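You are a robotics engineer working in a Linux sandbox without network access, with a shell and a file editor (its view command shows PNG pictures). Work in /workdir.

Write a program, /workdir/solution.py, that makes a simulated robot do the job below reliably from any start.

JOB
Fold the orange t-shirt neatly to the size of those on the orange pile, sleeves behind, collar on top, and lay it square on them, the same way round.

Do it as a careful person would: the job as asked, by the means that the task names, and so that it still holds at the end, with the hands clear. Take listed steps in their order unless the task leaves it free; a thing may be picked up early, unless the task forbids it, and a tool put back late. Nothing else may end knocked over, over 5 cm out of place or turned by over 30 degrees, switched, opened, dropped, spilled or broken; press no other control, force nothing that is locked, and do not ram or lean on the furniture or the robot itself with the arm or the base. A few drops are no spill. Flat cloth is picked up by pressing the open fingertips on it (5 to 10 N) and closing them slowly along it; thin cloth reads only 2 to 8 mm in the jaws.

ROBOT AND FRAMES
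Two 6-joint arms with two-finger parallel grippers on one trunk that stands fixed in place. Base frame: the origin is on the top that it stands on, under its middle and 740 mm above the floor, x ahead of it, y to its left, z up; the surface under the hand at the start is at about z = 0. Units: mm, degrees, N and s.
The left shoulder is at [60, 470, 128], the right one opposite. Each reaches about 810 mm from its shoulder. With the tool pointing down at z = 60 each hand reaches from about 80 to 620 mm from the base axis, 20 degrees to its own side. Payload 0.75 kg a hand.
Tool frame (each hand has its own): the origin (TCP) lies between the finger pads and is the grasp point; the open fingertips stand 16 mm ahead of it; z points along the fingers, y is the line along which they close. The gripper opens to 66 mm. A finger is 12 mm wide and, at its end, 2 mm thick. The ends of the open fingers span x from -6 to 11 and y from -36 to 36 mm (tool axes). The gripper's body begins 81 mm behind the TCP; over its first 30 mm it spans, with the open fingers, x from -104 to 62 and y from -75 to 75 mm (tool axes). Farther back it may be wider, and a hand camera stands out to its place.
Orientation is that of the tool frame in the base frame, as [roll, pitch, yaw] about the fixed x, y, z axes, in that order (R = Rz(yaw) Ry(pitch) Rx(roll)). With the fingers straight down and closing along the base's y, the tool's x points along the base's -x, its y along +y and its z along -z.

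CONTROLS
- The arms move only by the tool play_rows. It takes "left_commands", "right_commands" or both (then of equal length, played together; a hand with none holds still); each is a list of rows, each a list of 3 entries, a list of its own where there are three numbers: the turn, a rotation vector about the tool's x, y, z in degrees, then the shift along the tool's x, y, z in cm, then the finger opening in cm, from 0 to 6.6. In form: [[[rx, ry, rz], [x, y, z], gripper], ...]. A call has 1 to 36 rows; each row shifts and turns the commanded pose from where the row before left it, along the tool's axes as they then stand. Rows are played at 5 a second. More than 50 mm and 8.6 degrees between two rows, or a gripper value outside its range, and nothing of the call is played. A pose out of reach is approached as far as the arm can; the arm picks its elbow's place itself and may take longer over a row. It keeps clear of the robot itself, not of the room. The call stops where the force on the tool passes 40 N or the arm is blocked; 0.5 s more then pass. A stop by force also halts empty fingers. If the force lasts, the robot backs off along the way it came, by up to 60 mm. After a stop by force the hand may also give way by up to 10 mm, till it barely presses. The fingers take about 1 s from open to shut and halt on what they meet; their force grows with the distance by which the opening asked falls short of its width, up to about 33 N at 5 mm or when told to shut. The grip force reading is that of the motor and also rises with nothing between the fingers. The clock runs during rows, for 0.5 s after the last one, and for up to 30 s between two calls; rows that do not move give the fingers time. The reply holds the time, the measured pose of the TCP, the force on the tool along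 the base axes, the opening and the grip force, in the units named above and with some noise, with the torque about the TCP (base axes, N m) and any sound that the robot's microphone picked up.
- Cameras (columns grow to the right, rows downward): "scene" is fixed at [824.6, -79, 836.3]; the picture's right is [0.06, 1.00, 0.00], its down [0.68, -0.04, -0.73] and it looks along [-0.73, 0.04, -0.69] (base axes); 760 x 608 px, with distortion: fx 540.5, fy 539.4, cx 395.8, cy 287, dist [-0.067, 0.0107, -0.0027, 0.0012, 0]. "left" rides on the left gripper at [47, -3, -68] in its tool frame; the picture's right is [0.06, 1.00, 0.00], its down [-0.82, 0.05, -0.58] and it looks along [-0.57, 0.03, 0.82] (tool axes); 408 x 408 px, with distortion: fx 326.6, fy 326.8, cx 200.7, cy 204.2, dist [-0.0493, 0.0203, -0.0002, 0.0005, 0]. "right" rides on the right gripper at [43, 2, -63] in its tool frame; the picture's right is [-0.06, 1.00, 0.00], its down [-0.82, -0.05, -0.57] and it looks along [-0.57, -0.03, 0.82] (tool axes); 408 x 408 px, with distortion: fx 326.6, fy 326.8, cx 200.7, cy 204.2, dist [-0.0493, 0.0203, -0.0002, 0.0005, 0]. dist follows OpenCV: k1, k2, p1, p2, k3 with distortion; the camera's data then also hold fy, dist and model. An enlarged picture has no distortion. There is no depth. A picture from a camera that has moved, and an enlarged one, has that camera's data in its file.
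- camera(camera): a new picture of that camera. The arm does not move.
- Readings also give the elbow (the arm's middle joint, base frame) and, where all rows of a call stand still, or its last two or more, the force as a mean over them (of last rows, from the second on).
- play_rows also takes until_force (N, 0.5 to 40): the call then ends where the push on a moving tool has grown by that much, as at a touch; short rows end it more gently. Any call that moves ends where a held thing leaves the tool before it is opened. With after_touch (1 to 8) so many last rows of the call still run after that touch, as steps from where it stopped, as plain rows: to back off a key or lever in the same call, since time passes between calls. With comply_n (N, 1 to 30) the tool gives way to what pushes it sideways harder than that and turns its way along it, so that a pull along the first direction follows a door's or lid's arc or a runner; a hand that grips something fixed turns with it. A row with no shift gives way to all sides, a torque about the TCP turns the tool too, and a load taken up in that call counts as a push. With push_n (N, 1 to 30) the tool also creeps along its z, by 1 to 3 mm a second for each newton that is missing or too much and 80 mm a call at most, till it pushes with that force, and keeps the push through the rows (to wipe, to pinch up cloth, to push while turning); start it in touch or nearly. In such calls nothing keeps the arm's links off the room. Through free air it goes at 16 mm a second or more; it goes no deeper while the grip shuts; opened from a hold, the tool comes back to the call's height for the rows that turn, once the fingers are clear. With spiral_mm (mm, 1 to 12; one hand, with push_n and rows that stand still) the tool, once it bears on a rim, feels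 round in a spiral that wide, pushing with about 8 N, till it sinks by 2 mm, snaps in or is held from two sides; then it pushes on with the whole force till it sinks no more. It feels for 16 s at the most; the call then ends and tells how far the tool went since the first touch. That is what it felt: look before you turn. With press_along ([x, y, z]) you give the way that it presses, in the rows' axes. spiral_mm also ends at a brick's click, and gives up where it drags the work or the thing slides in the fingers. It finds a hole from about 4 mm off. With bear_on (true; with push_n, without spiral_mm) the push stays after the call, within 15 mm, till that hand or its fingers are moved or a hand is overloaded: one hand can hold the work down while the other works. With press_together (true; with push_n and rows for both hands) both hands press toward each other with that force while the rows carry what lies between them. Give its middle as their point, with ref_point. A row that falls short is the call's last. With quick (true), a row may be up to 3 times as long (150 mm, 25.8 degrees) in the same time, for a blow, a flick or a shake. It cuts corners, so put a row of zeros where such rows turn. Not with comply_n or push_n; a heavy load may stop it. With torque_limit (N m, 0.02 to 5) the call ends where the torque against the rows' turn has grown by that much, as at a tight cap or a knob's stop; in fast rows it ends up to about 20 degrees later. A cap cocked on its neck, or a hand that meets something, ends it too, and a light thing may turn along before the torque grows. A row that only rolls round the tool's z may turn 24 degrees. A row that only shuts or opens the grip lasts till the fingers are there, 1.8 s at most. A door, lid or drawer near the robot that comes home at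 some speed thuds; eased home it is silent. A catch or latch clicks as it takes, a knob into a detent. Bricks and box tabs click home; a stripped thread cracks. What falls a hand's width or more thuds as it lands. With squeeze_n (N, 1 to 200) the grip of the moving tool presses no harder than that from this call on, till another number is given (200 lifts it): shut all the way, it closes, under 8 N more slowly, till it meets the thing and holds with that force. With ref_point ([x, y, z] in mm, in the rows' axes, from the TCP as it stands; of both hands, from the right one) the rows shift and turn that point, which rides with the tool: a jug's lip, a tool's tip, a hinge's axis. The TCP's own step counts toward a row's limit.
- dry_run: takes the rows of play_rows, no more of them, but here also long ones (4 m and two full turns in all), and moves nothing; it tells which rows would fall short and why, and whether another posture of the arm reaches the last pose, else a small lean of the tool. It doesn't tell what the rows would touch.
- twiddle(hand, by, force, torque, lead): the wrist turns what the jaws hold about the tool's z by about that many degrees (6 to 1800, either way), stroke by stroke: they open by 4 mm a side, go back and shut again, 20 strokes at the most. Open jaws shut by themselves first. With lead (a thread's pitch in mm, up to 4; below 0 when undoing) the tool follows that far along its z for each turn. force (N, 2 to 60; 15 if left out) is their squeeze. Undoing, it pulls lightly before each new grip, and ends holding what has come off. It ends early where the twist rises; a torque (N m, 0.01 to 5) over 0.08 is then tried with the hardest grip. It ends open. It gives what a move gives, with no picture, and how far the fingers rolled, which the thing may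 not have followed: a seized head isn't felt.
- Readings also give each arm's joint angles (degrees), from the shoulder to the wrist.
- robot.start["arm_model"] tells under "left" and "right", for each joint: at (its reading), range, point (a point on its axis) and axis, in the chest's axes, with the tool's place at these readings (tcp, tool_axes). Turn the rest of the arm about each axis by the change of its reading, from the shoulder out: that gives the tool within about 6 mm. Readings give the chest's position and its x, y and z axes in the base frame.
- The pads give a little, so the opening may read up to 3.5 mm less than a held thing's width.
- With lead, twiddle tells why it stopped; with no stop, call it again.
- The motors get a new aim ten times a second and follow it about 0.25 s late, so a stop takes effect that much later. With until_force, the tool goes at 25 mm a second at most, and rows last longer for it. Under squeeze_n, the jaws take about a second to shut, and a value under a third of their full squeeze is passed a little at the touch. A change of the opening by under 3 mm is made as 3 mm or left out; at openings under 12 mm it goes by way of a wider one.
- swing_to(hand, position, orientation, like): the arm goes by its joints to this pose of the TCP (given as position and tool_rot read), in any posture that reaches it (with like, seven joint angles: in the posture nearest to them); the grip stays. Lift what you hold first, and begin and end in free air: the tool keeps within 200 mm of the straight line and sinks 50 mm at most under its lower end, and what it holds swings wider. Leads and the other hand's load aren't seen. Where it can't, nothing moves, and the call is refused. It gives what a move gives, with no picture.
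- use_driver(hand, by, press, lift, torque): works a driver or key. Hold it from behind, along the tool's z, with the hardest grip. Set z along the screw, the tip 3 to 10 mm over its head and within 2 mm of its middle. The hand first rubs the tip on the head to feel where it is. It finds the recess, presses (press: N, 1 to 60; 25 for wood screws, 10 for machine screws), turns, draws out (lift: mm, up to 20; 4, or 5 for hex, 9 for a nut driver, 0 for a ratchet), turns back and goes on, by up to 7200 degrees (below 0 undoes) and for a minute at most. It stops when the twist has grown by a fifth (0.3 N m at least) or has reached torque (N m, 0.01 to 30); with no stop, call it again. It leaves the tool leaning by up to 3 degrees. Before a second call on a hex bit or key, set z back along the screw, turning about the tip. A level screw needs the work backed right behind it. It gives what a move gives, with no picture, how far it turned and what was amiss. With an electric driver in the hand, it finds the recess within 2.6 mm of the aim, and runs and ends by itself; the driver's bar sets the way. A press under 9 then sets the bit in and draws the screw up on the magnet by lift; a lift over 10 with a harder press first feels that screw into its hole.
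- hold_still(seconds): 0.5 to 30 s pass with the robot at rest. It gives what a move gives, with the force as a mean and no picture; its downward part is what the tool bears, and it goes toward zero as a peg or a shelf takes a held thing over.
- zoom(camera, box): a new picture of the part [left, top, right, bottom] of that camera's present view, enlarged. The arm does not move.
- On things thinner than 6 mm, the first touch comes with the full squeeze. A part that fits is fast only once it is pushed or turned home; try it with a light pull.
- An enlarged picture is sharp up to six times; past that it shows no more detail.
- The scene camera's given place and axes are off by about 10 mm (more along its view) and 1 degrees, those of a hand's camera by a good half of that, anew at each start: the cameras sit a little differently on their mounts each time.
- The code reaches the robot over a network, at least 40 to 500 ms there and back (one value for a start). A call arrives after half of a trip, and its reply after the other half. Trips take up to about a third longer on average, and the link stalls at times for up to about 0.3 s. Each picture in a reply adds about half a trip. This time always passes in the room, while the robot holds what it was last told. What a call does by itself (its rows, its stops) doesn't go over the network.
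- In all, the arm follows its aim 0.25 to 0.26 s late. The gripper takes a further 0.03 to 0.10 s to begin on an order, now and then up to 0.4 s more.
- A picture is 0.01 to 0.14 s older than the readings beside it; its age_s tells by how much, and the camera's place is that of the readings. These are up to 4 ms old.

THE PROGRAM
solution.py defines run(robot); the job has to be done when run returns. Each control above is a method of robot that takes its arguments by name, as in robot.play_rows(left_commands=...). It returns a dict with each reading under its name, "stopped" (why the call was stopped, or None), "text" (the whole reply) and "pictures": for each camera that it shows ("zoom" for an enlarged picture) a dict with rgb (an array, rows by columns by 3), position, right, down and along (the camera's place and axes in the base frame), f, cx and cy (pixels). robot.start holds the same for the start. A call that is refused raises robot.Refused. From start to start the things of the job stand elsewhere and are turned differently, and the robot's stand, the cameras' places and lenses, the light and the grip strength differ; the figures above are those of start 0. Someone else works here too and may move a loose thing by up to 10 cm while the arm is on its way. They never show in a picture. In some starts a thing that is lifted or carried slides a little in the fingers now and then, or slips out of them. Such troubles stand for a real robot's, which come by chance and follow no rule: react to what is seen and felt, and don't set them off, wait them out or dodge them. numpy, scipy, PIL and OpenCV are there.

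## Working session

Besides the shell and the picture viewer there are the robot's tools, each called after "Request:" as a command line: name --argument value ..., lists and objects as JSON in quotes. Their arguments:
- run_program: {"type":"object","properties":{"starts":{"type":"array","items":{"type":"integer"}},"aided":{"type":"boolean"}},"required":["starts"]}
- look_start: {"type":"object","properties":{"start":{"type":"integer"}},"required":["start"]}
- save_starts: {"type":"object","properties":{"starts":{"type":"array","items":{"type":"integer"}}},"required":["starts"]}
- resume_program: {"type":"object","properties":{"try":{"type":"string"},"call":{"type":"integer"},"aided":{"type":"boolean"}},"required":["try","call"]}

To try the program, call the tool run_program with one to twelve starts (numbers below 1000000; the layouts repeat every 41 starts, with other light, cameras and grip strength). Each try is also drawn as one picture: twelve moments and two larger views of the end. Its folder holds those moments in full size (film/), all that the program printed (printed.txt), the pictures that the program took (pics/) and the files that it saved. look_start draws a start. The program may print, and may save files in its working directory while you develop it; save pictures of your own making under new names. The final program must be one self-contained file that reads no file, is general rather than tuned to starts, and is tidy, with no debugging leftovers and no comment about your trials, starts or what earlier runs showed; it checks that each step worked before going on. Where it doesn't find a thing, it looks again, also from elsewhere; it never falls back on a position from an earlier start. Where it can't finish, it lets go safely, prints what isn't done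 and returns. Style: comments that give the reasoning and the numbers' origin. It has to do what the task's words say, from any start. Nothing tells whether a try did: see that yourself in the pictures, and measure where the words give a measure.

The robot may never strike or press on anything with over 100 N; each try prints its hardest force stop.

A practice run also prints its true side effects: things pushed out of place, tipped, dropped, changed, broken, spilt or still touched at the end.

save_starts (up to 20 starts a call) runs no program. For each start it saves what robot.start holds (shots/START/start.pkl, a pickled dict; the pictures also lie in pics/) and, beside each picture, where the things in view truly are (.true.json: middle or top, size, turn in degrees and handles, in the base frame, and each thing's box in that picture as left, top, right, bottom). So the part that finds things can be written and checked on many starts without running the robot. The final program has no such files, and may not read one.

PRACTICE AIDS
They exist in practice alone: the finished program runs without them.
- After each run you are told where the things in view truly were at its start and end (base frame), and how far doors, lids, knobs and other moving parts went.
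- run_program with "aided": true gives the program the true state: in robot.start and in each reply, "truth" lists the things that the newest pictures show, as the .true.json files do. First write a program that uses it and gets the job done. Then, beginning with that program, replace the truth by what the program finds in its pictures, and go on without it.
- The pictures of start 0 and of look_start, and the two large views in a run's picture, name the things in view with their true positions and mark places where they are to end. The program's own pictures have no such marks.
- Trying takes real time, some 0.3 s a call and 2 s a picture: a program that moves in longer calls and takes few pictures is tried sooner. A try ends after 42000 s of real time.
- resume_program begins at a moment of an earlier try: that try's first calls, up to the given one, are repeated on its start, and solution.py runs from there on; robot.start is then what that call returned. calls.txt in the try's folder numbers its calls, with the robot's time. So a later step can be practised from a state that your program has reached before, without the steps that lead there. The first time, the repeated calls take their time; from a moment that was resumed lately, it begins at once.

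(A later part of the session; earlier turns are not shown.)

```bash
cd /workdir/dev; cat p.py s.py a.py
```

```text
# ---------------------------------------------------------------------------
# The pile
# ---------------------------------------------------------------------------

SMALLEST_GARMENT = 12000.0  # mm^2 of table that even a tight heap covers


def pieces(mask, neck=0):
    """The mask's garments, largest first, holes filled and parted where thinner than twice neck."""
    mask = ndimage.binary_fill_holes(mask)
    cores, count = ndimage.label(grown(mask, -neck) if neck else mask)
    nearest = ndimage.distance_transform_edt(cores == 0, return_distances=False, return_indices=True)
    owner = cores[tuple(nearest)] * mask
    found = []
    for number in np.nonzero(np.bincount(owner.ravel())[1:] * CELL**2 > SMALLEST_GARMENT)[0] + 1:
        found.append(largest(owner == number))
    return sorted(found, key=area, reverse=True)


def middle_of(mask):
    return GRID[mask].mean(0).astype(float)


def largest(mask):
    parts, _ = ndimage.label(mask)
    return parts == 1 + np.argmax(np.bincount(parts.ravel(), minlength=2)[1:])


def print_marks(table, mask):
    """The light and the dark part of the print on a garment."""
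    inner = grown(mask, -6) & table.known & ~table.orange
    red, blue = table.colour[..., 0], table.colour[..., 2]
    cloth_red = np.median(red[mask & table.orange])
    return [largest(grown(grown(inner & part, -2), 2)) for part in (blue > 0.7 * cloth_red, red < 0.7 * cloth_red)]


def print_place(table, mask):
    """The print's middle and its direction, from the light part to the dark one, or None."""
    light, dark = print_marks(table, mask)
    if area(light) < 400 or area(dark) < 100:
        return None
    return (middle_of(light) + middle_of(dark)) / 2, unit(middle_of(dark) - middle_of(light))


class Stack:
    """A folded shirt or a pile of them: a box with its collar toward up."""

    def __init__(self, centre, up, width, length, top):
        self.centre, self.up, self.width, self.length, self.top = centre, up, width, length, top

    @classmethod
    def around(cls, mask, up, top):
        """The box round a mask, squared to its long sides, which run roughly along up."""
        points = outline(mask)
        for _ in range(2):
            along, across = ((points - middle_of(mask)) @ np.array([up, left_of(up)]).T).T
            middle = np.abs(along) < 0.33 * np.ptp(along)
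            slopes = [np.polyfit(along[middle & side], across[middle & side], 1)[0] for side in (across > 0, across < 0)]
            up = unit(up + np.mean(slopes) * left_of(up))
        axes = np.array([up, left_of(up)])
        local = points @ axes.T
        low, high = np.percentile(local, [1, 99], axis=0)
        sides = local[np.abs(local[:, 0] - (low + high)[0] / 2) < 0.38 * (high - low)[0], 1]
        low[1], high[1] = (np.median(sides[beyond]) for beyond in (sides < sides.mean(), sides > sides.mean()))
        return cls((low + high) / 2 @ axes, up, (high - low)[1], (high - low)[0], top)

    def point(self, local):
        return self.centre + local @ np.array([self.up, left_of(self.up)])

    def local(self, points):
        return (points - self.centre) @ np.array([self.up, left_of(self.up)]).T

    def corners(self, margin=0.0):
        reach = np.array([self.up * (self.length / 2 + margin), left_of(self.up) * (self.width / 2 + margin)])
        return self.centre + np.array([[1, 1], [1, -1], [-1, -1], [-1, 1]]) @ reach

    def box(self, margin):
        return np.vstack([lifted(self.corners(margin), z) for z in (0.0, self.top)])


def hull_of(points):
    return polygon_mask(cv2.convexHull(np.float32(points))[:, 0])


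def squareness(mask):
    return area(mask) / np.prod(cv2.minAreaRect(outline(mask).astype(np.float32))[1])


def printed_stack(table, mask):
    """The folded shirt that mask shows, or None. The print's dark part lies nearer to the collar."""
    found = print_place(table, mask)
    return Stack.around(mask, found[1], table.z) if found and squareness(mask) > 0.8 else None


def find_pile(table, within=True):
    """The pile and the other garments on a map."""
    garments = sorted(pieces(table.orange & within, neck=35), key=squareness, reverse=True)
    for number, mask in enumerate(garments):
        if pile := printed_stack(table, mask):
            return pile, garments[:number] + garments[number + 1:]
    return None, garments


# ---------------------------------------------------------------------------
# How the shirt lies
# ---------------------------------------------------------------------------

# Half of the flat shirt's outline, measured on a map: x from the hem to the collar, y across.
HEM, ARMPIT, CUFF_LOW, CUFF_TOP, SHOULDER_SEAM, NECK_SIDE, NECK = HALF_OUTLINE = np.array(
    [[0, 157], [252, 159], [248, 200], [332, 246], [390, 140], [432, 53], [418, 0]], float)
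PATTERN = np.vstack([HALF_OUTLINE, HALF_OUTLINE[-2::-1] * (1, -1)])
PATTERN_DISTANCE = signed_distance(polygon_mask(PATTERN))
PATTERN_MIDDLE = middle_of(PATTERN_DISTANCE < 0)


def mirrored(point, side):
    return point * np.array([1, side])


class Lie:
    """The pattern on the table; what would lie beyond a straight fold is turned over it."""

    def __init__(self, x, y, angle, fold_angle=0.0, fold_at=5000.0):
        self.origin, self.angle = np.array([x, y]), angle
        self.up = toward(angle)
        self.axes = np.array([self.up, left_of(self.up)])
        self.normal, self.fold_at = toward(fold_angle), fold_at
        self.match = 0.0

    def on_pattern(self, points):
        return (points - self.origin) @ self.axes.T + PATTERN_MIDDLE

    def unfolded(self, pattern_points):
        return (pattern_points - PATTERN_MIDDLE) @ self.axes + self.origin

    def beyond(self, points):
        return (points - self.origin) @ self.normal - self.fold_at

    def turned_over(self, points):
        return points - 2 * self.beyond(points)[..., None] * self.normal

    def on_table(self, pattern_points):
        points = self.unfolded(pattern_points)
        return np.where(self.beyond(points)[..., None] > 0, self.turned_over(points), points)

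    def layer_distances(self, points):
        return [map_value(PATTERN_DISTANCE, self.on_pattern(at)) for at in (points, self.turned_over(points))]

    def outline_distance(self, points):
        return np.maximum(np.minimum(*self.layer_distances(points)), self.beyond(points))

    def is_free(self, pattern_point):
        """Whether this corner has no other layer over or under it, or lies at the fold's end."""
        point = self.on_table(pattern_point[None])
        return max(self.layer_distances(point))[0] > 12 or abs(self.beyond(point)[0]) < 35


def fit_lie(mask, guesses):
    """The Lie that matches the mask best, refined from each of the guesses of its numbers."""
    near = grown(mask, 70)[::4, ::4]
    points, seen = GRID[::4, ::4][near].astype(float), signed_distance(mask)[::4, ::4][near]
    lies = []
    for numbers in guesses:
        for band in (25, 8):
            numbers = least_squares(lambda n: np.tanh(Lie(*n).outline_distance(points) / band) - np.tanh(seen / band),
                                    numbers, x_scale='jac', max_nfev=12, diff_step=None).x
        lie = Lie(*numbers)
        covered = lie.outline_distance(points) < 0
        lie.match = (covered & (seen < 0)).sum() / (covered | (seen < 0)).sum()
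        lies.append(lie)
    return max(lies, key=lambda lie: lie.match)


def flat_lie(mask):
    return fit_lie(mask, [[*middle_of(mask), angle] for angle in range(0, 360, 45)])


class Folds:
    """The shapes of the pattern folded once in every way, to compare a mask with."""

    def __init__(self):
        # Points behind a fold that runs along the y axis, with the shape's middle at y = 0.
        self.points = plane_grid((-495, 0), (-330, 331), 10).reshape(-1, 2).astype(float)
        self.numbers, shapes = [], []
        for angle in range(0, 360, 6):
            reach = ((PATTERN - PATTERN_MIDDLE) @ toward(-angle)).max()
            for depth in np.arange(0, reach + 12, 12):
                covered = Lie(-depth, 0, angle, 0, depth).outline_distance(self.points) < 0
                shift = -self.points[covered, 1].mean()
                self.numbers.append((depth, shift, angle))
                shapes.append(Lie(-depth, shift, angle, 0, depth).outline_distance(self.points) < 0)
        self.shapes = np.array(shapes, np.float32)

    def lie(self, mask):
        """A fold shows as a long edge of the mask's hull."""
        hull = cv2.approxPolyDP(cv2.convexHull(outline(mask).astype(np.float32)), 14, True)[:, 0].astype(float)
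        edges = sorted(zip(hull, np.roll(hull, -1, 0)), key=lambda edge: -distance(*edge))[:4]
        middle, guesses = middle_of(mask), []
        for a, b in edges:
            normal = left_of(unit(b - a))
            normal *= np.sign((a - middle) @ normal)
            axes = np.array([normal, left_of(normal)])
            foot = middle + normal * np.percentile((outline(mask) - middle) @ normal, 90)
            seen = (map_value(mask, foot + self.points @ axes) > 0.5).astype(np.float32)
            common = self.shapes @ seen
            matches = common / (self.shapes.sum(1) + seen.sum() - common)
            for n in np.argsort(-matches)[:2]:
                depth, shift, angle = self.numbers[n]
                guesses.append((matches[n], [*(foot + np.array([-depth, shift]) @ axes),
                                             angle + heading(normal), heading(normal), depth]))
        return fit_lie(mask, [numbers for _, numbers in sorted(guesses, key=lambda guess: -guess[0])[:4]])


# ---------------------------------------------------------------------------
# Taking hold of cloth and carrying it
# ---------------------------------------------------------------------------

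HOVER_Z = 85.0     # fingertips clear a heap
AIM_Z = 28.0       # here the lag of the soft joints is read and made up for
PRESS_Z = -3.0     # the cloth is met at 3 mm and the arm gives about 1 mm a newton: 5 to 10 N
PRESS_SLIDE = 5.0  # under that push the soft joints let the fingertips slide this far outward
EMPTY = 1.0        # shut jaws read 0, and 2 to 8 mm with cloth


def solve_path(hand, way, skew, flips, held):
    """(strain, flip, postures) that take hold at the way's first row and go through the others, or None.
    The jaws are alike both ways round; flip -1 is the way round opposite to the rows' heading."""
    best = None
    for flip in flips:
        path, strains = [], []
        for *point, yaw, lean, tilt in [[*way[0, :2], way[0, 2] + HOVER_Z, *way[0, 3:]], *way]:
            wish = (yaw + skew + 90 * (1 - flip), flip * lean, flip * tilt)
            q = posture(hand, np.array(point), wish[0], len(path) < 2 and not held, *wish[1:])
            if q is None or (path and np.abs(q - path[-1]).max() > 110):
                break
            path.append(q)
            strains.append(1 - forward(hand, q)[3][:, 2] @ tool_axes(*wish)[:, 2])
        else:
            path = np.array(path)
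            strain = 3 * strains[1] + strains[-1] + np.mean(strains) + np.abs(path[:, 5]).max() / 1500
            passed = np.vstack([between(a, b, 4) for a, b in zip(path, path[1:])])
            if allowed(hand, passed, leeway=5).all() and (best is None or strain < best[0]):
                best = (strain, flip, path)
    return best


class Carry:
    """One grip with one or both hands, and the way that the fingertips go from there."""

    def __init__(self, ways, opening=44.0, pace=ROW_MM, skews=(0, 25, -25), flips=(1, -1), held=False):
        """ways: for each hand rows of x, y, z, the heading of the ridge in its jaws, lean and tilt.
        skews: by how much the ridge may be turned where the arm could not reach otherwise.
        held: the hand has the cloth already, so its fingertips need not meet the table level."""
        self.ways = {hand: np.pad(way, ((0, 0), (0, 6 - way.shape[1]))) for hand, way in ways.items()}
        self.opening, self.pace = opening, pace
        self.footprint, self.by_hem = None, False  # where the cloth will lie; whether the hem's corners are held
        self.paths, self.flips, self.strain = {}, {}, 0.0
        for hand, way in self.ways.items():
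            best = (np.inf, None, None)
            for skew in skews:
                if best[0] > 0.6 and (solved := solve_path(hand, way, skew, flips, held)):
                    best = min(best, (solved[0] + abs(skew) / 100, *solved[1:]), key=lambda entry: entry[0])
            strain, self.flips[hand], self.paths[hand] = best
            self.strain += strain
            if not self.possible:
                return
        if len(ways) == 2 and not apart(self.paths['left'], self.paths['right']).all():
            self.strain = np.inf

    @property
    def possible(self):
        return np.isfinite(self.strain)


def easiest(carries):
    return min((carry for carry in carries if carry and carry.possible), key=lambda carry: carry.strain, default=None)


def first_possible(costs, build, tries=40):
    """The cheapest candidate that the arms can carry out."""
    for number in np.argsort(costs)[:tries]:
        if np.isfinite(costs[number]) and (carry := build(number)) and carry.possible:
            carry.strain += costs[number] / 30
            return carry
    return None


def pinch_strain(hand, points, yaws):
    """For many points at once: by how much the hand must lean to pinch there; inf where it cannot."""
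    leans = np.arange(-45.0, 46, 15)
    strain = np.full(len(points), np.inf)
    for flip in (0, 180):
        axes = tool_axes(np.asarray(yaws, float)[..., None] + flip, leans)
        q = inverse(hand, lifted(points, 0.0)[:, None] - axes @ FINGERTIP, axes)
        good = allowed(hand, q) & (q[..., 2] > 36)
        strain = np.minimum(strain, np.where(good, 3 - 3 * np.cos(np.radians(leans)), np.inf).min(1))
    return strain


def shifted(hand, q, shift):
    """The posture with the hand shifted, but not turned."""
    _, _, tcp, axes = forward(hand, q)
    return inverse(hand, tcp + shift, axes)


def smooth(corners, spacing=70.0):
    """Rows along a polyline, no more than spacing mm and 45 degrees of heading apart."""
    corners = np.array(corners, float)
    rows = [corners[0]]
    for a, b in zip(corners, corners[1:]):
        count = max(1, distance(a[:3], b[:3]) / spacing, np.abs(a - b)[3:4].sum() / 45)
        rows += list(between(a, b, int(np.ceil(count))))
    return np.array(rows)


def hover(arms, carry):
    hands = list(carry.paths)
    for hand in HANDS:
        if hand not in hands:
            arms.go_park(hand)
    for order in (hands, hands[::-1]):
        if all(arms.travel(hand, carry.paths[hand][0], carry.opening) for hand in order):
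            return
        for hand in HANDS:
            arms.go_park(hand)
    raise Blocked('no way to the cloth')


def shut(arms, postures):
    arms.play([(postures, 0.0, ROW_MM)])
    arms.holding = set(postures)
    if min(arms.width(hand) for hand in postures) < EMPTY:
        raise Blocked('the fingers caught no cloth')


def pinch(arms, carry):
    hover(arms, carry)
    down = {hand: path[1] for hand, path in carry.paths.items()}
    over = {hand: shifted(hand, q, [0, 0, AIM_Z]) for hand, q in down.items()}
    arms.play([(over, None, 30)])
    pressed = {}
    for hand, q in down.items():
        lag = np.clip(fingertip(hand, over[hand]) - arms.tip(hand), -10, 10)
        inward = unit(SHOULDER[hand][:2] - arms.tip(hand)[:2])
        pressed[hand] = shifted(hand, q, lag + [*PRESS_SLIDE * inward, PRESS_Z])
    arms.play([(pressed, None, 14)])
    shut(arms, pressed)
    log('pinched', [(h, arms.tip(h), fingertip(h, down[h]), arms.width(h)) for h in down])  #D


def follow(arms, carry, first=2, last=None):
    count = len(next(iter(carry.paths.values())))
    steps = [({hand: path[i] for hand, path in carry.paths.items()}, None, carry.pace)
             for i in range(first, count if last is None else last)]
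    if steps:
        arms.play(steps)
    if min(arms.width(hand) for hand in carry.paths) < EMPTY:
        raise Blocked('the cloth slipped out')


def let_go(arms, hands, opening=24.0):
    """Opens a little, so as not to shove the cloth, and backs away along the fingers and upward."""
    here = {hand: arms.aim(hand) for hand in hands}
    above = {}
    for hand in hands:
        back = unit([0, 0, 1] - forward(hand, here[hand])[3][:, 2])
        raised = [shifted(hand, here[hand], rise * way) for rise in (80, 55, 30) for way in (back, np.eye(3)[2])]
        above[hand] = next((q for q in raised if allowed(hand, q)), here[hand])
    arms.holding = set()
    arms.play([(here, opening, ROW_MM)])
    arms.play([(above, None, 25)])


def release(arms, hands, opening):
    """Lets go; cloth that a stopped move has left hanging is lowered first."""
    for hand in sorted(arms.holding):
        tip, lowered = arms.tip(hand), None
        if tip[2] > 130 and arms.width(hand) > EMPTY:
            lowered = posture(hand, np.r_[tip[:2], 100.0], heading(-forward(hand, arms.aim(hand))[3][:, 0]))
        if lowered is not None and len(arms.route(hand, lowered, floor=60.0) or ()) == 1:
            with suppress(Blocked):
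                arms.play([({hand: lowered}, None, 30)])
    with suppress(Blocked):
        let_go(arms, hands, opening)


# ---------------------------------------------------------------------------
# Where there is room
# ---------------------------------------------------------------------------

class Room:
    """The free part of the table."""

    def __init__(self, pile, far_edge):
        x, y = GRID[..., 0], GRID[..., 1]
        FREE_Y[:] = np.percentile(np.r_[FREE_Y, pile.corners(margin=10)[:, 1]], [0, 100])
        self.pile = pile
        self.to_pile = signed_distance(polygon_mask(pile.corners()))
        self.to_robot = np.minimum(np.hypot(x, y) - POLE_FOOT_RADIUS,
                                   np.hypot(x - SHOULDER['left'][0], np.abs(y) - SHOULDER['left'][1]) - ARM_FOOT_RADIUS)
        self.to_things = np.minimum(self.to_pile - 8, self.to_robot)
        self.to_edge = np.minimum.reduce([far_edge - x, x + 70, y - FREE_Y[0], FREE_Y[1] - y])
        self.clearance = np.minimum(self.to_things, self.to_edge)

    def crowding(self, points, margin=25.0):
        """How much points (..., n, 2) lack of their margin to anything."""
        return (np.maximum(margin - map_value(self.clearance, points), 0)**2).mean(-1)**0.5


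def placings(step=30.0, angle_step=15.0):
    """A grid of places and headings on the table: the places, the headings and their unit vectors."""
    x, y, angle = (part.ravel() for part in np.meshgrid(
        np.arange(30.0, 620, step), np.arange(-420.0, 421, step), np.arange(0.0, 360, angle_step)))
    return np.c_[x, y], angle, toward(angle).T


def placed(shape, places, directions):
    """A shape (n, 2) at each of the places, its x along each of the directions."""
    return places[:, None] + shape[:, :1] * directions[:, None] + shape[:, 1:] * left_of(directions.T).T[:, None]


def stretch(hand, points, easy=570.0):
    """How far points lie beyond where the hand reaches with its fingers about down."""
    far = distance(points, SHOULDER[hand][:2])
    return np.maximum(far - easy, 0) + np.maximum(230 - far, 0)
```

```bash
cd /workdir/dev; cat g.py f.py
```

```text
# ---------------------------------------------------------------------------
# Spreading the shirt
# ---------------------------------------------------------------------------

HANG_Z = 535.0   # the shirt's longest line, from a hem corner to the far sleeve, hangs free
LAY_Z = 12.0
HEM_GRIP = np.array([17.0, 140.0])  # where on the pattern a hem corner is pinched
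CUFF_GRIP = np.array([322.0, 225.0])
PRINT = np.array([268.0, 0.0])
HEM_DROP = 420.0                    # from there to the collar


def nearest_alike(yaw, wanted):
    """The jaws are alike both ways round: yaw or its opposite, whichever is nearer to wanted."""
    return wanted + wrap(2 * (yaw - wanted)) / 2


def tip_near(mask, point, size=40.0):
    """Where to pinch the cloth's tip at point, and the heading in which the tip points."""
    cells = GRID[mask].astype(float)
    grip = cells[distance(cells, point) < size].mean(0)
    return grip, heading(grip - cells[distance(cells, point) < 2 * size].mean(0))


def corner_near(mask, point, outward):
    """The mask's point near this one that stands out most in the given direction."""
    points = outline(mask)
    away = distance(points, point)
    points = points[away < away.min() + 45]
    return points[np.argmax(points @ outward)]


def farthest_pair(mask):
    points = outline(mask)[::3]
    spans = distance(points[:, None], points)
    return points[list(np.unravel_index(spans.argmax(), spans.shape))]


def plan_line(room, grip, yaw, surface=0.0):
    """One hand hangs the shirt up by grip and lays it down in a line, so that its lowest corner trails."""
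    places, angles, directions = placings()
    line = placed(np.array([[x, y] for x in np.linspace(-260, 290, 10) for y in (-70, 0, 70)]), places, directions)
    tails, ends = places - 260 * directions, places + 260 * directions
    shared = 2 * room.crowding(line) + 0.02 * distance(tails, grip) + 0.5 * np.maximum(np.abs(ends[:, 1]) - 430, 0)
    options = []
    for hand in HANDS:
        turned = yaw + np.array([0.0, 30, -30, 60, -60, 90])
        strains = pinch_strain(hand, np.tile(grip, (6, 1)), turned) + np.abs(turned - yaw) / 100
        if np.isinf(strains.min()):
            continue
        # The run-up may come in at an angle, where the arm would not reach straight behind the line.
        bends = np.array([0.0, -35, 35, -70, 70])
        run_ups = tails - 150 * np.moveaxis(toward(angles + bends[:, None]), 0, -1)
        reaches = distance(run_ups, SHOULDER[hand][:2])
        run_up_costs = (0.05 * np.abs(bends)[:, None] + 0.3 * np.maximum(reaches - 620, 0) + 1000 * (reaches > 670)
                        + 0.2 * np.maximum(70 - map_value(room.to_things, run_ups), 0)
                        + 0.6 * np.maximum(150 - distance(run_ups, 0), 0))
        starts = run_ups[run_up_costs.argmin(0), np.arange(len(angles))]
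        costs = (shared + run_up_costs.min(0) + 0.3 * stretch(hand, ends)
                 + 0.3 * stretch(other(hand), tails + 70 * directions))

        def build(n):
            # Up high the arm reaches farthest with the hand in line with it.
            first, top, last = (heading(point - SHOULDER[hand][:2]) for point in (grip, starts[n], ends[n]))
            first, last = nearest_alike(turned[strains.argmin()], first), nearest_alike(angles[n], last)
            carry = Carry({hand: smooth([
                [*grip, surface, first], [*grip, surface + 110, first], [*(grip + starts[n]) / 2, 400, top],
                [*starts[n], HANG_Z, top], [*tails[n], HANG_Z - 40, top],
                [*(tails[n] + 130 * directions[n]), HANG_Z - 120, top],
                [*(ends[n] - 30 * directions[n]), 45, last], [*ends[n], LAY_Z, last]], 120)}, skews=(0,))
            carry.footprint = line[n]
            return carry
        options.append(first_possible(costs, build))
    return easiest(options)


class Lays:
    """Ways in which both hands lift the shirt by two grips, stretch it and lay it down, trailing."""

    def __init__(self, grips, span, drop, sides=(1, -1)):
        """The cloth hangs down by drop. The hands lead toward the given sides of the line
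        from the first grip to the second (1: its left)."""
        self.grips, self.span, self.drop, self.sides = grips, span, drop, sides

    def best(self, costs, ends, angles, run=None, tries=25):
        """The best of the lays that end at ends, leading along angles, after a run of that length."""
        directions = toward(angles).T
        starts = ends - (run or self.drop + 50) * directions
        options = []
        for first_hand in HANDS:
            # Lines are headings from the right hand to the left one; past 115 degrees off y the arms would cross.
            line_now = 90 + wrap(heading(SIDE[first_hand] * (self.grips[0] - self.grips[1])) - 90)
            for side in self.sides if abs(line_now - 90) < 115 else ():
                lines = 90 + wrap(angles + 90 * side * SIDE[first_hand] - 90)
                halves = self.span / 2 * toward(lines).T
                effort = 0.03 * np.abs(lines - line_now) + 0.05 * np.abs(lines - 90) + sum(
                    0.3 * stretch(hand, at + SIDE[hand] * halves, easy)
                    for hand in HANDS for at, easy in ((starts, 620), (ends, 570)))
                carry = first_possible(np.where(np.abs(lines - 90) < 110, costs + effort, np.inf),
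                                       lambda n: self._carry(line_now, lines[n], starts[n], ends[n]), tries)
                if carry:
                    carry.side = side
                    carry.released = [carry.ways[hand][-1, :2] for hand in (first_hand, other(first_hand))]
                    options.append(carry)
        return easiest(options)

    def _carry(self, line_now, line, start, end):
        middle, apart_now, high = np.mean(self.grips, 0), distance(*self.grips), self.drop + 10
        direction = unit(end - start)
        # A shallow touch-down makes the cloth trail instead of piling up.
        poses = smooth([[*middle, 0, line_now, apart_now], [*middle, 90, line_now, apart_now],
                        [*(middle + start) / 2, 0.75 * high, (line_now + line) / 2, self.span],
                        [*start, high, line, self.span], [*(start + 0.28 * (end - start)), high - 70, line, self.span],
                        [*(end - 30 * direction), 40, line, self.span], [*end, LAY_Z, line, self.span]], 80)
        offsets = poses[:, 4:] / 2 * np.c_[toward(poses[:, 3]).T, np.zeros(len(poses))]
        carry = Carry({hand: np.c_[poses[:, :3] + SIDE[hand] * offsets, poses[:, 3]] for hand in HANDS})
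        carry.direction = direction
        carry.footprint = placed(np.array([[x, y * max(200, self.span / 2)] for x in (20, 20 - self.drop)
                                           for y in (-1, 1)]), end[None], direction[None])[0]
        return carry

    def anywhere(self, room):
        places, angles, directions = placings()
        shape = np.array([[x, y] for x in np.linspace(-0.5, 0.5, 7) * self.drop for y in np.linspace(-245, 245, 7)])
        starts = places - (self.drop / 2 + 70) * directions
        costs = 2 * room.crowding(placed(shape, places, directions)) + 0.5 * np.maximum(110 - distance(starts, 0), 0)
        return self.best(costs, places + (self.drop / 2 - 20) * directions, angles)

    def onto(self, places):
        """The lay by the hem's corners that leaves the shirt at the best of these (cost, Lie)."""
        costs, lies = zip(*places)
        return self.best(np.array(costs), np.array([lie.unfolded(HEM_GRIP * (1, 0)) for lie in lies]),
                         np.array([lie.angle + 180 for lie in lies]))

    def crosswise(self, room):
        """A short lay that leaves the grips along x, so that the hands can change corners."""
        ends, angles, directions = placings(20.0)
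        across = np.abs(directions[:, 0]) < 0.3
        ends, angles, directions = ends[across], angles[across], directions[across]
        shape = np.array([[x, y] for x in (20, -80, -180, -280) for y in np.linspace(-160, 160, 5)])
        costs = 2 * room.crowding(placed(shape, ends, directions))
        for hand in HANDS:
            for side in (1, -1):
                corners = ends + side * self.span / 2 * left_of(directions.T).T
                costs += 10 * np.minimum.reduce([pinch_strain(hand, corners, angles + 90 + skew) for skew in (0, 25, -25)])
        return self.best(costs, ends, angles, run=260.0)


def front_up(lie, print_at):
    """1 if the shirt's front is up before the fold, -1 if its back is, 0 if that cannot be told."""
    spot = lie.on_table(PRINT[None])
    turned = -1 if lie.beyond(lie.unfolded(PRINT)) > 0 else 1
    if abs(lie.beyond(spot)[0]) < 40:
        return 0
    if print_at is not None:
        return turned if distance(print_at, spot[0]) < 70 else 0
    return -turned if max(lie.layer_distances(spot))[0] > 20 else 0


def corner_grip(lie, mask, corner, grip):
    """Where to pinch a corner of the pattern: grip, moved as far as the mask shows the corner to be off."""
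    at, inside = lie.on_table(np.array([corner, grip]))
    return corner_near(mask, at, unit(at - inside)) + inside - at


def flaws(lie, mask):
    """By how many mm the shirt's outline departs from the flat pattern's; a tucked sleeve does not count."""
    edge = [[x, y] for x in np.linspace(10, 230, 6) for y in (-HEM[1], HEM[1])] + [[0, y] for y in (-120, -60, 0, 60, 120)]
    edge += [mirrored(point, side) for point in (NECK_SIDE, NECK, (NECK_SIDE + SHOULDER_SEAM) / 2) for side in (1, -1)]
    return max(map_value(signed_distance(mask), lie.unfolded(np.array(edge))).max(),
               lie.outline_distance(outline(mask)).max() - 15)


# ---------------------------------------------------------------------------
# Folding
# ---------------------------------------------------------------------------

SLEEVE_X, HEM_X = 305.0, 25.0  # where along the pattern the sides are pinched
# The side folds taper toward the hem. That gives the flaps there enough cloth to stay down,
# and makes up for the width that the cross fold squeezes out of them.
HEM_TAPER = 20.0
SIDE_LOOP, CROSS_LOOP = 9.0, 14.0  # cloth that the round of a fold takes up
SHOULDER_Y = 68.0                  # the cross fold's grips hold both the shoulder and the sleeve's flap


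def edge_at(mask, start, direction):
    """How far from start the mask ends along direction."""
    steps = np.arange(0.0, 320)
    return steps[map_value(mask, start + steps[:, None] * direction) > 0.5].max(initial=0)


def tracked(lie, mask, open_sides):
    """The pattern's place from the parts of the outline that no fold has changed."""
    points = outline(mask)
    numbers = [*lie.origin, lie.angle]
    for tolerance in (10, 5, 3):
        x, y = Lie(*numbers).on_pattern(points).T
        use = ((x > 370) & (np.abs(y) < 72)) | ((x < 40) & (np.abs(y) < 50))
        for side in open_sides:
            use |= (x < 225) & (side * y > 0)
        if use.sum() < 30:
            break
        numbers = least_squares(lambda n: Lie(*n).outline_distance(points[use]), numbers,
                                loss='cauchy', f_scale=tolerance, x_scale=(1, 1, 0.3)).x
    return Lie(*numbers)


def fold_way(edge, goal, inward, bite, opening, land, last_tilt):
    """The way that turns the cloth's edge over from edge to goal. The inner finger bites this far
    in from the edge and the outer one stands on the table, so little cloth is gathered."""
    start, end = edge + bite * inward, goal - bite * inward
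    free = distance(start, end) / 2 + 5
    # The arc is high, so that the flap hangs and does not shove the shirt. The fingers end
    # pointing back at the fold, as the cloth runs.
    rows = [[*(start - opening / 2 * inward), 0, 0]] + [
        [*(start + part * (end - start)), z, swing * last_tilt]
        for part, z, swing in ((0, 0.35 * free + 8, 0), (0.2, 0.75 * free + 10, 0), (0.5, 0.9 * free + 12, 0.3),
                               (0.8, 0.65 * free + 12, 0.7), (1.04, 0.2 * free + land, 1), (1, land, 1))]
    return np.array([[x, y, z, heading(inward) - 90, 0, tilt] for x, y, z, tilt in rows])


def plan_side_fold(lie, edge, x, side, cloth, line):
    """Folds the side over along line; cloth is how much of it lies between the shirt's middle and edge."""
    goal = lie.unfolded(np.array([x, side * (2 * line + SIDE_LOOP - cloth)]))
    way = fold_way(edge, goal, -side * left_of(lie.up), 25.0, 36.0, 14.0, -50.0)
    return easiest(Carry({hand: way}, opening=36.0, pace=22.0) for hand in HANDS)


def cross_fold_x(length):
    """Where on the pattern to fold across, for the collar's half to come out this long."""
    return NECK_SIDE[0] - length - CROSS_LOOP


def plan_cross_fold(lie, edges, length):
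    """Both hands turn the shoulders at edges over onto the hem."""
    fold = cross_fold_x(length)
    ways = []
    for edge, opposite in zip(edges, edges[::-1]):
        x, y = lie.on_pattern(edge)
        way = fold_way(edge, lie.unfolded(np.array([2 * fold + CROSS_LOOP - x, y])), -lie.up, 38.0, 44.0, 22.0, -40.0)
        # The hands are wider than the grips are apart, so their fingers lean toward each other.
        way[:, 4] = np.sign(toward(way[0, 3]) @ (opposite - edge))
        ways.append(way)
    for lean in (30, 40, 50):
        leaning = [way * [1, 1, 1, 1, lean, 1] for way in ways]
        if carry := easiest(Carry(dict(zip(hands, leaning)), pace=30.0) for hands in (HANDS, HANDS[::-1])):
            return carry
    return None


def side_lines(pile):
    """(x, half width) of the side folds on the pattern."""
    return (HEM_X, pile.width / 2 + 4 - HEM_TAPER), (SLEEVE_X, pile.width / 2 + 4)


def folded_at(lie, pile):
    """Where the folded shirt will lie."""
    middle = cross_fold_x(pile.length) - pile.length / 2
    return Stack(lie.unfolded(np.array([middle, 0.0])), -lie.up, pile.width, pile.length, 0.0)
```

```bash
cd /workdir/dev; cat z.py
```

```text
# ---------------------------------------------------------------------------
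# Onto the pile
# ---------------------------------------------------------------------------
# Often only one arm reaches the pile, and hung from one hand a folded shirt falls apart. So a
# finger slides under its edge, the jaws hold all layers, and the hand tows it low onto the pile.

SCOOP_TILT, SCOOP_OPENING = -55.0, 60.0  # any flatter, and the finger rail would meet the table
SCOOP_RUN, SCOOP_DEPTH = 24.0, 32.0      # the lower finger glides from this far outside to this far under
SCOOP_BITE = 26.0                        # the edge ends up this far behind the fingertips
# From the lower fingertip to the middle between both, forward and up.
SCOOP_AHEAD, SCOOP_RISE = (SCOOP_OPENING / 2 + 1) * toward(-SCOOP_TILT)
TOW_TILT = -48.0
# Towed, the shirt follows like a trailer: it points from its centre of weight to the grip and
# turns about a pivot this far behind the grip. The fold's end is the heavier one.
TOW_BAR, HEAVY_SHIFT = 165.0, 20.0
LEADS = np.arange(90.0, 271, 22.5)  # angles from the collar to the grip; at the collar's end the layers are loose
SECOND_TOW = 25.0                   # what a tow costs by itself, in the measure of the other costs


def weight_centre(stack):
    return stack.centre - HEAVY_SHIFT * stack.up


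def rim_along(stack, lead):
    """How far the stack's outline is from its centre of weight at this angle from its collar."""
    along, across = toward(lead)
    return min((stack.length / 2 + np.sign(along) * HEAVY_SHIFT) / max(abs(along), 1e-6),
               stack.width / 2 / max(abs(across), 1e-6))


class Hitch:
    """A grip on a folded shirt, given in the shirt's own axes, and the angle at which the shirt trails it."""

    def __init__(self, grip, lead):
        self.grip, self.lead = grip, lead

    @classmethod
    def at(cls, stack, lead):
        return cls((rim_along(stack, lead) - SCOOP_BITE) * toward(lead) - [HEAVY_SHIFT, 0], lead)

    def state(self, stack):
        """The pivot's x and y and the heading of the tow."""
        angle = heading(stack.up) + self.lead
        return np.r_[stack.point(self.grip) - TOW_BAR * toward(angle), angle]

    def points(self, states, local):
        """Where points of the shirt lie at these states."""
        flat = states.reshape(-1, 3)
        found = placed(local - self.grip, grips_at(flat), toward(flat[:, 2] - self.lead).T)
        return found.reshape(states.shape[:-1] + local.shape)


def grips_at(states):
    return states[..., :2] + TOW_BAR * np.moveaxis(toward(states[..., 2]), 0, -1)


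def tow_courses(start, end):
    """Ways from one state to another, each as six states: pull, turn on the spot, pull, turn, pull.
    The first way only pulls once while it turns, and so may miss the end."""
    angle = start[2]
    swing = wrap(end[2] - angle)
    ahead = toward(angle + swing / 2)
    pull = max((end - start)[:2] @ ahead, 0)
    courses = [np.linspace(start, start + [*pull * ahead, swing], 6)]
    for first in (0, 120):
        for last in (0, 50, 130, 240, 330):
            a, b = start[:2] + first * toward(angle), end[:2] - last * toward(end[2])
            swing = wrap(heading(b - a) - angle)
            for middle in (angle + swing, angle + swing - 360 * np.sign(swing))[:1 + int(abs(swing) > 110)]:
                final = middle + wrap(end[2] - middle)
                courses.append([start, [*a, angle], [*a, middle], [*b, middle], [*b, final], [*end[:2], final]])
    return np.array(courses)


def tow_options(room, stack, goal, hitches):
    """Courses that tow the shirt from stack to goal: (hitch, course) and, for each hand, their costs."""
    rim = plane_grid((-1, 1.1), (-1, 1.1), 0.5).reshape(-1, 2)
    rim = rim[np.abs(rim).max(1) == 1] * (stack.length / 2, stack.width / 2)
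    options, costs = [], {hand: [] for hand in HANDS}
    for hitch in hitches:
        end = hitch.state(goal)
        courses = tow_courses(hitch.state(stack), end)
        states = np.concatenate([courses[:, :1]] + [np.linspace(courses[:, i], courses[:, i + 1], 5, axis=1)[:, 1:]
                                                    for i in range(5)], 1)
        turns, pulls = np.abs(np.diff(states[..., 2])), distance(states[:, 1:, :2], states[:, :-1, :2])
        points = hitch.points(states, rim)
        # An edge leads more evenly than a corner.
        cost = (0.04 * turns.sum(1) + 0.005 * pulls.sum(1) + 1.2 * distance(courses[:, -1, :2], end[:2])
                + 0.1 * abs(wrap(4 * hitch.lead) / 4))
        # The pile itself may stand close to the robot or the table's edge; the way need be no freer than that.
        for clearance in (room.to_robot, room.to_edge + 30):
            nearest = map_value(clearance, points).min(2)
            cost += np.maximum(np.minimum(nearest[:, [0, -1]].min(1), 12) - nearest.min(1), 0)
        # Swung against the pile's side, the shirt would buckle; and it should climb in one straight pull.
        gaps = map_value(room.to_pile, points)
        astride = (gaps.min(2) < 8) & (gaps.max(2) > 40)
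        cost += 0.4 * (turns * (astride[:, 1:] | astride[:, :-1])).sum(1)
        grips = grips_at(states)
        wrists = grips + (grips - states[..., :2]) * HAND * np.sin(np.radians(-TOW_TILT)) / TOW_BAR
        for hand in HANDS:
            spans = distance(wrists, SHOULDER[hand][:2])
            costs[hand].append(cost + 0.3 * stretch(hand, grips, 650).max(1) + 1000 * (spans[:, 0] > 600)
                               + 0.1 * np.maximum(np.maximum(spans - 590, 130 - spans), 0).max(1)
                               + 0.3 * np.maximum(90 - distance(wrists, 0), 0).max(1))
        options += [(hitch, course) for course in courses]
    return options, {hand: np.concatenate(parts) for hand, parts in costs.items()}


def tow_states(course):
    """States along a course, about 40 mm of the grip's way apart."""
    states = [course[0]]
    for a, b in zip(course, course[1:]):
        length = distance(a[:2], b[:2]) + TOW_BAR * np.radians(abs(a[2] - b[2]))
        states += list(between(a, b, int(np.ceil(length / 42)))) if length > 1 else []
    return np.array(states)


def tow_rows(room, states):
    """The hand's way for these states: low, and just high enough near the pile."""
    grips, top = grips_at(states), room.pile.top
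    gaps = map_value(room.to_pile, grips)
    to_end = np.cumsum(np.r_[0, distance(grips[1:], grips[:-1])[::-1]])[::-1]
    # The finger rail runs 110 mm ahead of the grip and must clear the pile. At the pile's edge
    # the grip is higher yet, so that the shirt's drooping corners pass over it.
    rail_gaps = map_value(room.to_pile, grips + 110 * toward(states[:, 2]).T)
    z = np.maximum(np.interp(gaps, [30, 110, 160], [top + 62, top + 30, 36]),
                   np.interp(rail_gaps, [80, 140], [top + 22, 36]))
    z = np.minimum(z, top + 30 + 0.45 * to_end)
    return np.array([[*grip, height, angle - 90, 0, TOW_TILT] for grip, height, angle in zip(grips, z, states[:, 2])])


def plan_tow(room, stack, goal, mask=None, most=50.0):
    """The scoop and tow that bring the folded shirt from stack to goal, or None. mask shows its true edge."""
    options, costs = tow_options(room, stack, goal, [Hitch.at(stack, lead) for lead in LEADS])
    carries = []
    for hand in HANDS:
        unreachable = set()

        def build(n):
            hitch, course = options[n]
            if hitch in unreachable:
                return None
            out, centre = toward(course[0, 2]), weight_centre(stack)
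            edge = centre + out * (rim_along(stack, hitch.lead) if mask is None else edge_at(mask, centre, out))
            floor = room.pile.top if map_value(room.to_pile, [edge - SCOOP_DEPTH * out])[0] < 0 else 0.0
            glide = np.array([[*(edge + (step - SCOOP_AHEAD) * out), floor + SCOOP_RISE, course[0, 2] - 90, 0, SCOOP_TILT]
                              for step in (SCOOP_RUN, -SCOOP_DEPTH)])
            # The finger rail is nearly as low as the lower finger and needs room behind it.
            behind = map_value(room.to_robot if floor else room.to_things, edge + np.outer([SCOOP_RUN, 70, 125], out))
            flips = [flip for flip in (1, -1) if can_glide(hand, glide, flip)]
            if behind.min() < 20 or not flips:
                unreachable.add(hitch)
                return None
            states = tow_states(course)
            carry = Carry({hand: np.vstack([glide, tow_rows(room, states)[1:]])}, SCOOP_OPENING, 22.0, (0,), flips)
            carry.hitch, carry.states, carry.floor, carry.goal = hitch, states, floor, goal
            return carry
        carries.append(first_possible(np.where(costs[hand] < most, costs[hand], np.inf), build, 24))
    return easiest(carries)


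def can_glide(hand, glide, flip):
    """Whether the hand can keep the scoop's tilt from the first of these rows to the second."""
    wish = (glide[0, 3] + 90 * (1 - flip), 0.0, flip * SCOOP_TILT)
    q = posture(hand, glide[0, :3], wish[0], True, *wish[1:])
    return (q is not None and forward(hand, q)[3][:, 2] @ tool_axes(*wish)[:, 2] > 0.9
            and allowed(hand, shifted(hand, q, glide[1, :3] - glide[0, :3])))


def plan_tow_on(room, carry, stack, hitch):
    """The rest of a tow, planned anew for the hand that holds the shirt at stack."""
    (hand, flip), = carry.flips.items()
    options, costs = tow_options(room, stack, carry.goal, [hitch])

    def build(n):
        states = tow_states(options[n][1])
        rest = Carry({hand: tow_rows(room, states)}, pace=carry.pace, skews=(0,), flips=(flip,), held=True)
        rest.hitch, rest.states, rest.goal = hitch, states, carry.goal
        return rest
    return first_possible(costs[hand] % 1000, build, 4)


def stopovers(room, size):
    """Places on the table from which one tow reaches the pile, as (cost, Stack), best first."""
    places, _, ups = placings(60.0, 30.0)
    stacks = [Stack(place, up, size.width, size.length, 0.0) for place, up in zip(places, ups)]
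    stacks = [stack for stack in stacks if map_value(room.clearance, stack.corners(margin=25)).min() > 0
              and map_value(room.clearance, [stack.centre])[0] > 125 and distance(stack.centre, room.pile.centre) < 450
              and abs(wrap(heading(stack.up) - heading(room.pile.up))) < 80]
    tows = [(plan_tow(room, stack, room.pile, most=25.0), stack) for stack in stacks]
    return sorted(((30 * tow.strain, stack) for tow, stack in tows if tow), key=lambda entry: entry[0])[:16]


def plan_transfer(room, stack, stops, mask=None):
    """The next tow toward the pile: right onto it, or to one of the stops. Its strain is that of all tows."""
    best = plan_tow(room, stack, room.pile, mask)
    if best and 30 * best.strain < SECOND_TOW + 20:
        return best
    hitches = [Hitch.at(stack, lead) for lead in LEADS]
    guesses = [cost + min(part.min() for part in tow_options(room, stack, stop, hitches)[1].values()) for cost, stop in stops]
    for n in np.argsort(guesses)[:6]:
        cost, stop = stops[n]
        if carry := plan_tow(room, stack, stop, mask):
            carry.strain += (cost + SECOND_TOW) / 30
            return easiest([best, carry])
    return best


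def scoop(arms, carry):
    """Slides the lower finger under the shirt's edge and shuts the jaws on all its layers."""
    (hand, path), = carry.paths.items()
    start, end = carry.ways[hand][:2, :3]
    hover(arms, carry)
    arms.play([({hand: shifted(hand, path[1], [0, 0, 22])}, None, 30)])
    lag = np.clip(start + [0, 0, 22] - arms.tip(hand), -10, 10)
    if not carry.floor:
        arms.play([({hand: shifted(hand, path[1], lag - [0, 0, 2])}, None, 10)])
        arms.table_felt[hand] = arms.tip(hand)[2] - start[2]
    # Pushed along the table the finger would jam. So it only touches down to feel the height, and
    # then glides 2 mm above that in short steps, each corrected by what the last one missed.
    rise = np.array([0, 0, arms.table_felt[hand] + 2])
    lag = np.array([0, 0, 2.0])
    for wanted in np.linspace(start, end, 6) + rise:
        q = shifted(hand, path[1], wanted + lag - start)
        arms.play([({hand: q}, None, 8)])
        log('glide', wanted - arms.tip(hand))  #D
        lag += np.array([0.5, 0.5, 0.8]) * np.clip(wanted - arms.tip(hand), -8, 8)
    shut(arms, {hand: q})


# ---------------------------------------------------------------------------
# Where to lay the shirt flat
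# ---------------------------------------------------------------------------

def folding_strain(room, lie, stops):
    """How hard it is to fold a shirt that lies flat like this and to bring it to the pile; inf if it cannot be done."""
    pile = room.pile
    shoulders = [lie.unfolded(np.array([425.0, side * SHOULDER_Y])) for side in (1, -1)]
    plans = [lambda: plan_cross_fold(lie, shoulders, pile.length)]
    for side in (1, -1):
        for (x, line), cloth in zip(side_lines(pile), (HEM[1], 205.0)):
            plans.append(partial(plan_side_fold, lie, lie.unfolded(np.array([x, side * cloth])), x, side, cloth, line))
    plans.append(lambda: plan_transfer(room, folded_at(lie, pile), stops))
    strain = 0.0
    for plan in plans:
        carry = plan()
        if carry is None:
            return np.inf
        strain += carry.strain
    return strain


def flat_places(room, stops):
    """Places where the flat shirt can be folded and towed from, as (cost, Lie), best first."""
    places, angles, ups = placings(20.0, 10.0)

    def at(points):
        return placed(np.array(points, float) - PATTERN_MIDDLE, places, ups)

    body = plane_grid((0, 401), (-156, 157), 26).reshape(-1, 2)
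    sleeves = [mirrored(point, side) for point in (CUFF_LOW, CUFF_TOP) for side in (1, -1)]
    collar_end = 2 * cross_fold_x(room.pile.length) + CROSS_LOOP - NECK_SIDE[0]
    # A sleeve or the collar's tips may hang over the table's edge; the collar must not sweep the robot when it is laid.
    costs = (np.maximum(15 - map_value(room.clearance, at(body)).min(1), 0)
             + 0.2 * np.maximum(15 - map_value(room.clearance, at([NECK_SIDE, NECK_SIDE * (1, -1)])).min(1), 0)
             + 0.3 * np.maximum(-map_value(room.clearance, at(sleeves)).min(1), 0)
             + np.maximum(15 - map_value(room.to_things, at([[collar_end, y] for y in range(-90, 91, 30)])).min(1), 0)
             + 0.3 * np.maximum(40 - map_value(room.to_robot, at([[470, y] for y in range(-200, 201, 25)])).min(1), 0))
    for hand in HANDS:
        side = SIDE[hand] * np.where(ups[:, :1] > 0, 1, -1)
        for x, y, easy in ((405, SHOULDER_Y, 580), (collar_end + 40, SHOULDER_Y, 580), (*HEM_GRIP, 570), (480, HEM_GRIP[1], 660)):
            point = np.where(side > 0, *np.swapaxes(at([[x, y], [x, -y]]), 0, 1))
            costs += 0.1 * stretch(hand, point, easy)
    found = []
    # Hem near and hem far are both wanted: which of them puts the front down depends on how the shirt is picked up.
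    for half in (ups[:, 0] > 0, ups[:, 0] <= 0):
        ranked = np.nonzero(half)[0][np.argsort(costs[half])]
        # Of candidates that are much alike, only the best is planned through.
        _, firsts = np.unique(np.c_[places[ranked] // 40, angles[ranked] // 10], axis=0, return_index=True)
        good = []
        for n in ranked[np.sort(firsts)[:40]]:
            if len(good) >= 10:
                break
            lie = Lie(*places[n], angles[n])
            if np.isfinite(strain := folding_strain(room, lie, stops)):
                good.append((costs[n] + 12 * strain, lie))
        found += good
    return sorted(found, key=lambda entry: entry[0])
```

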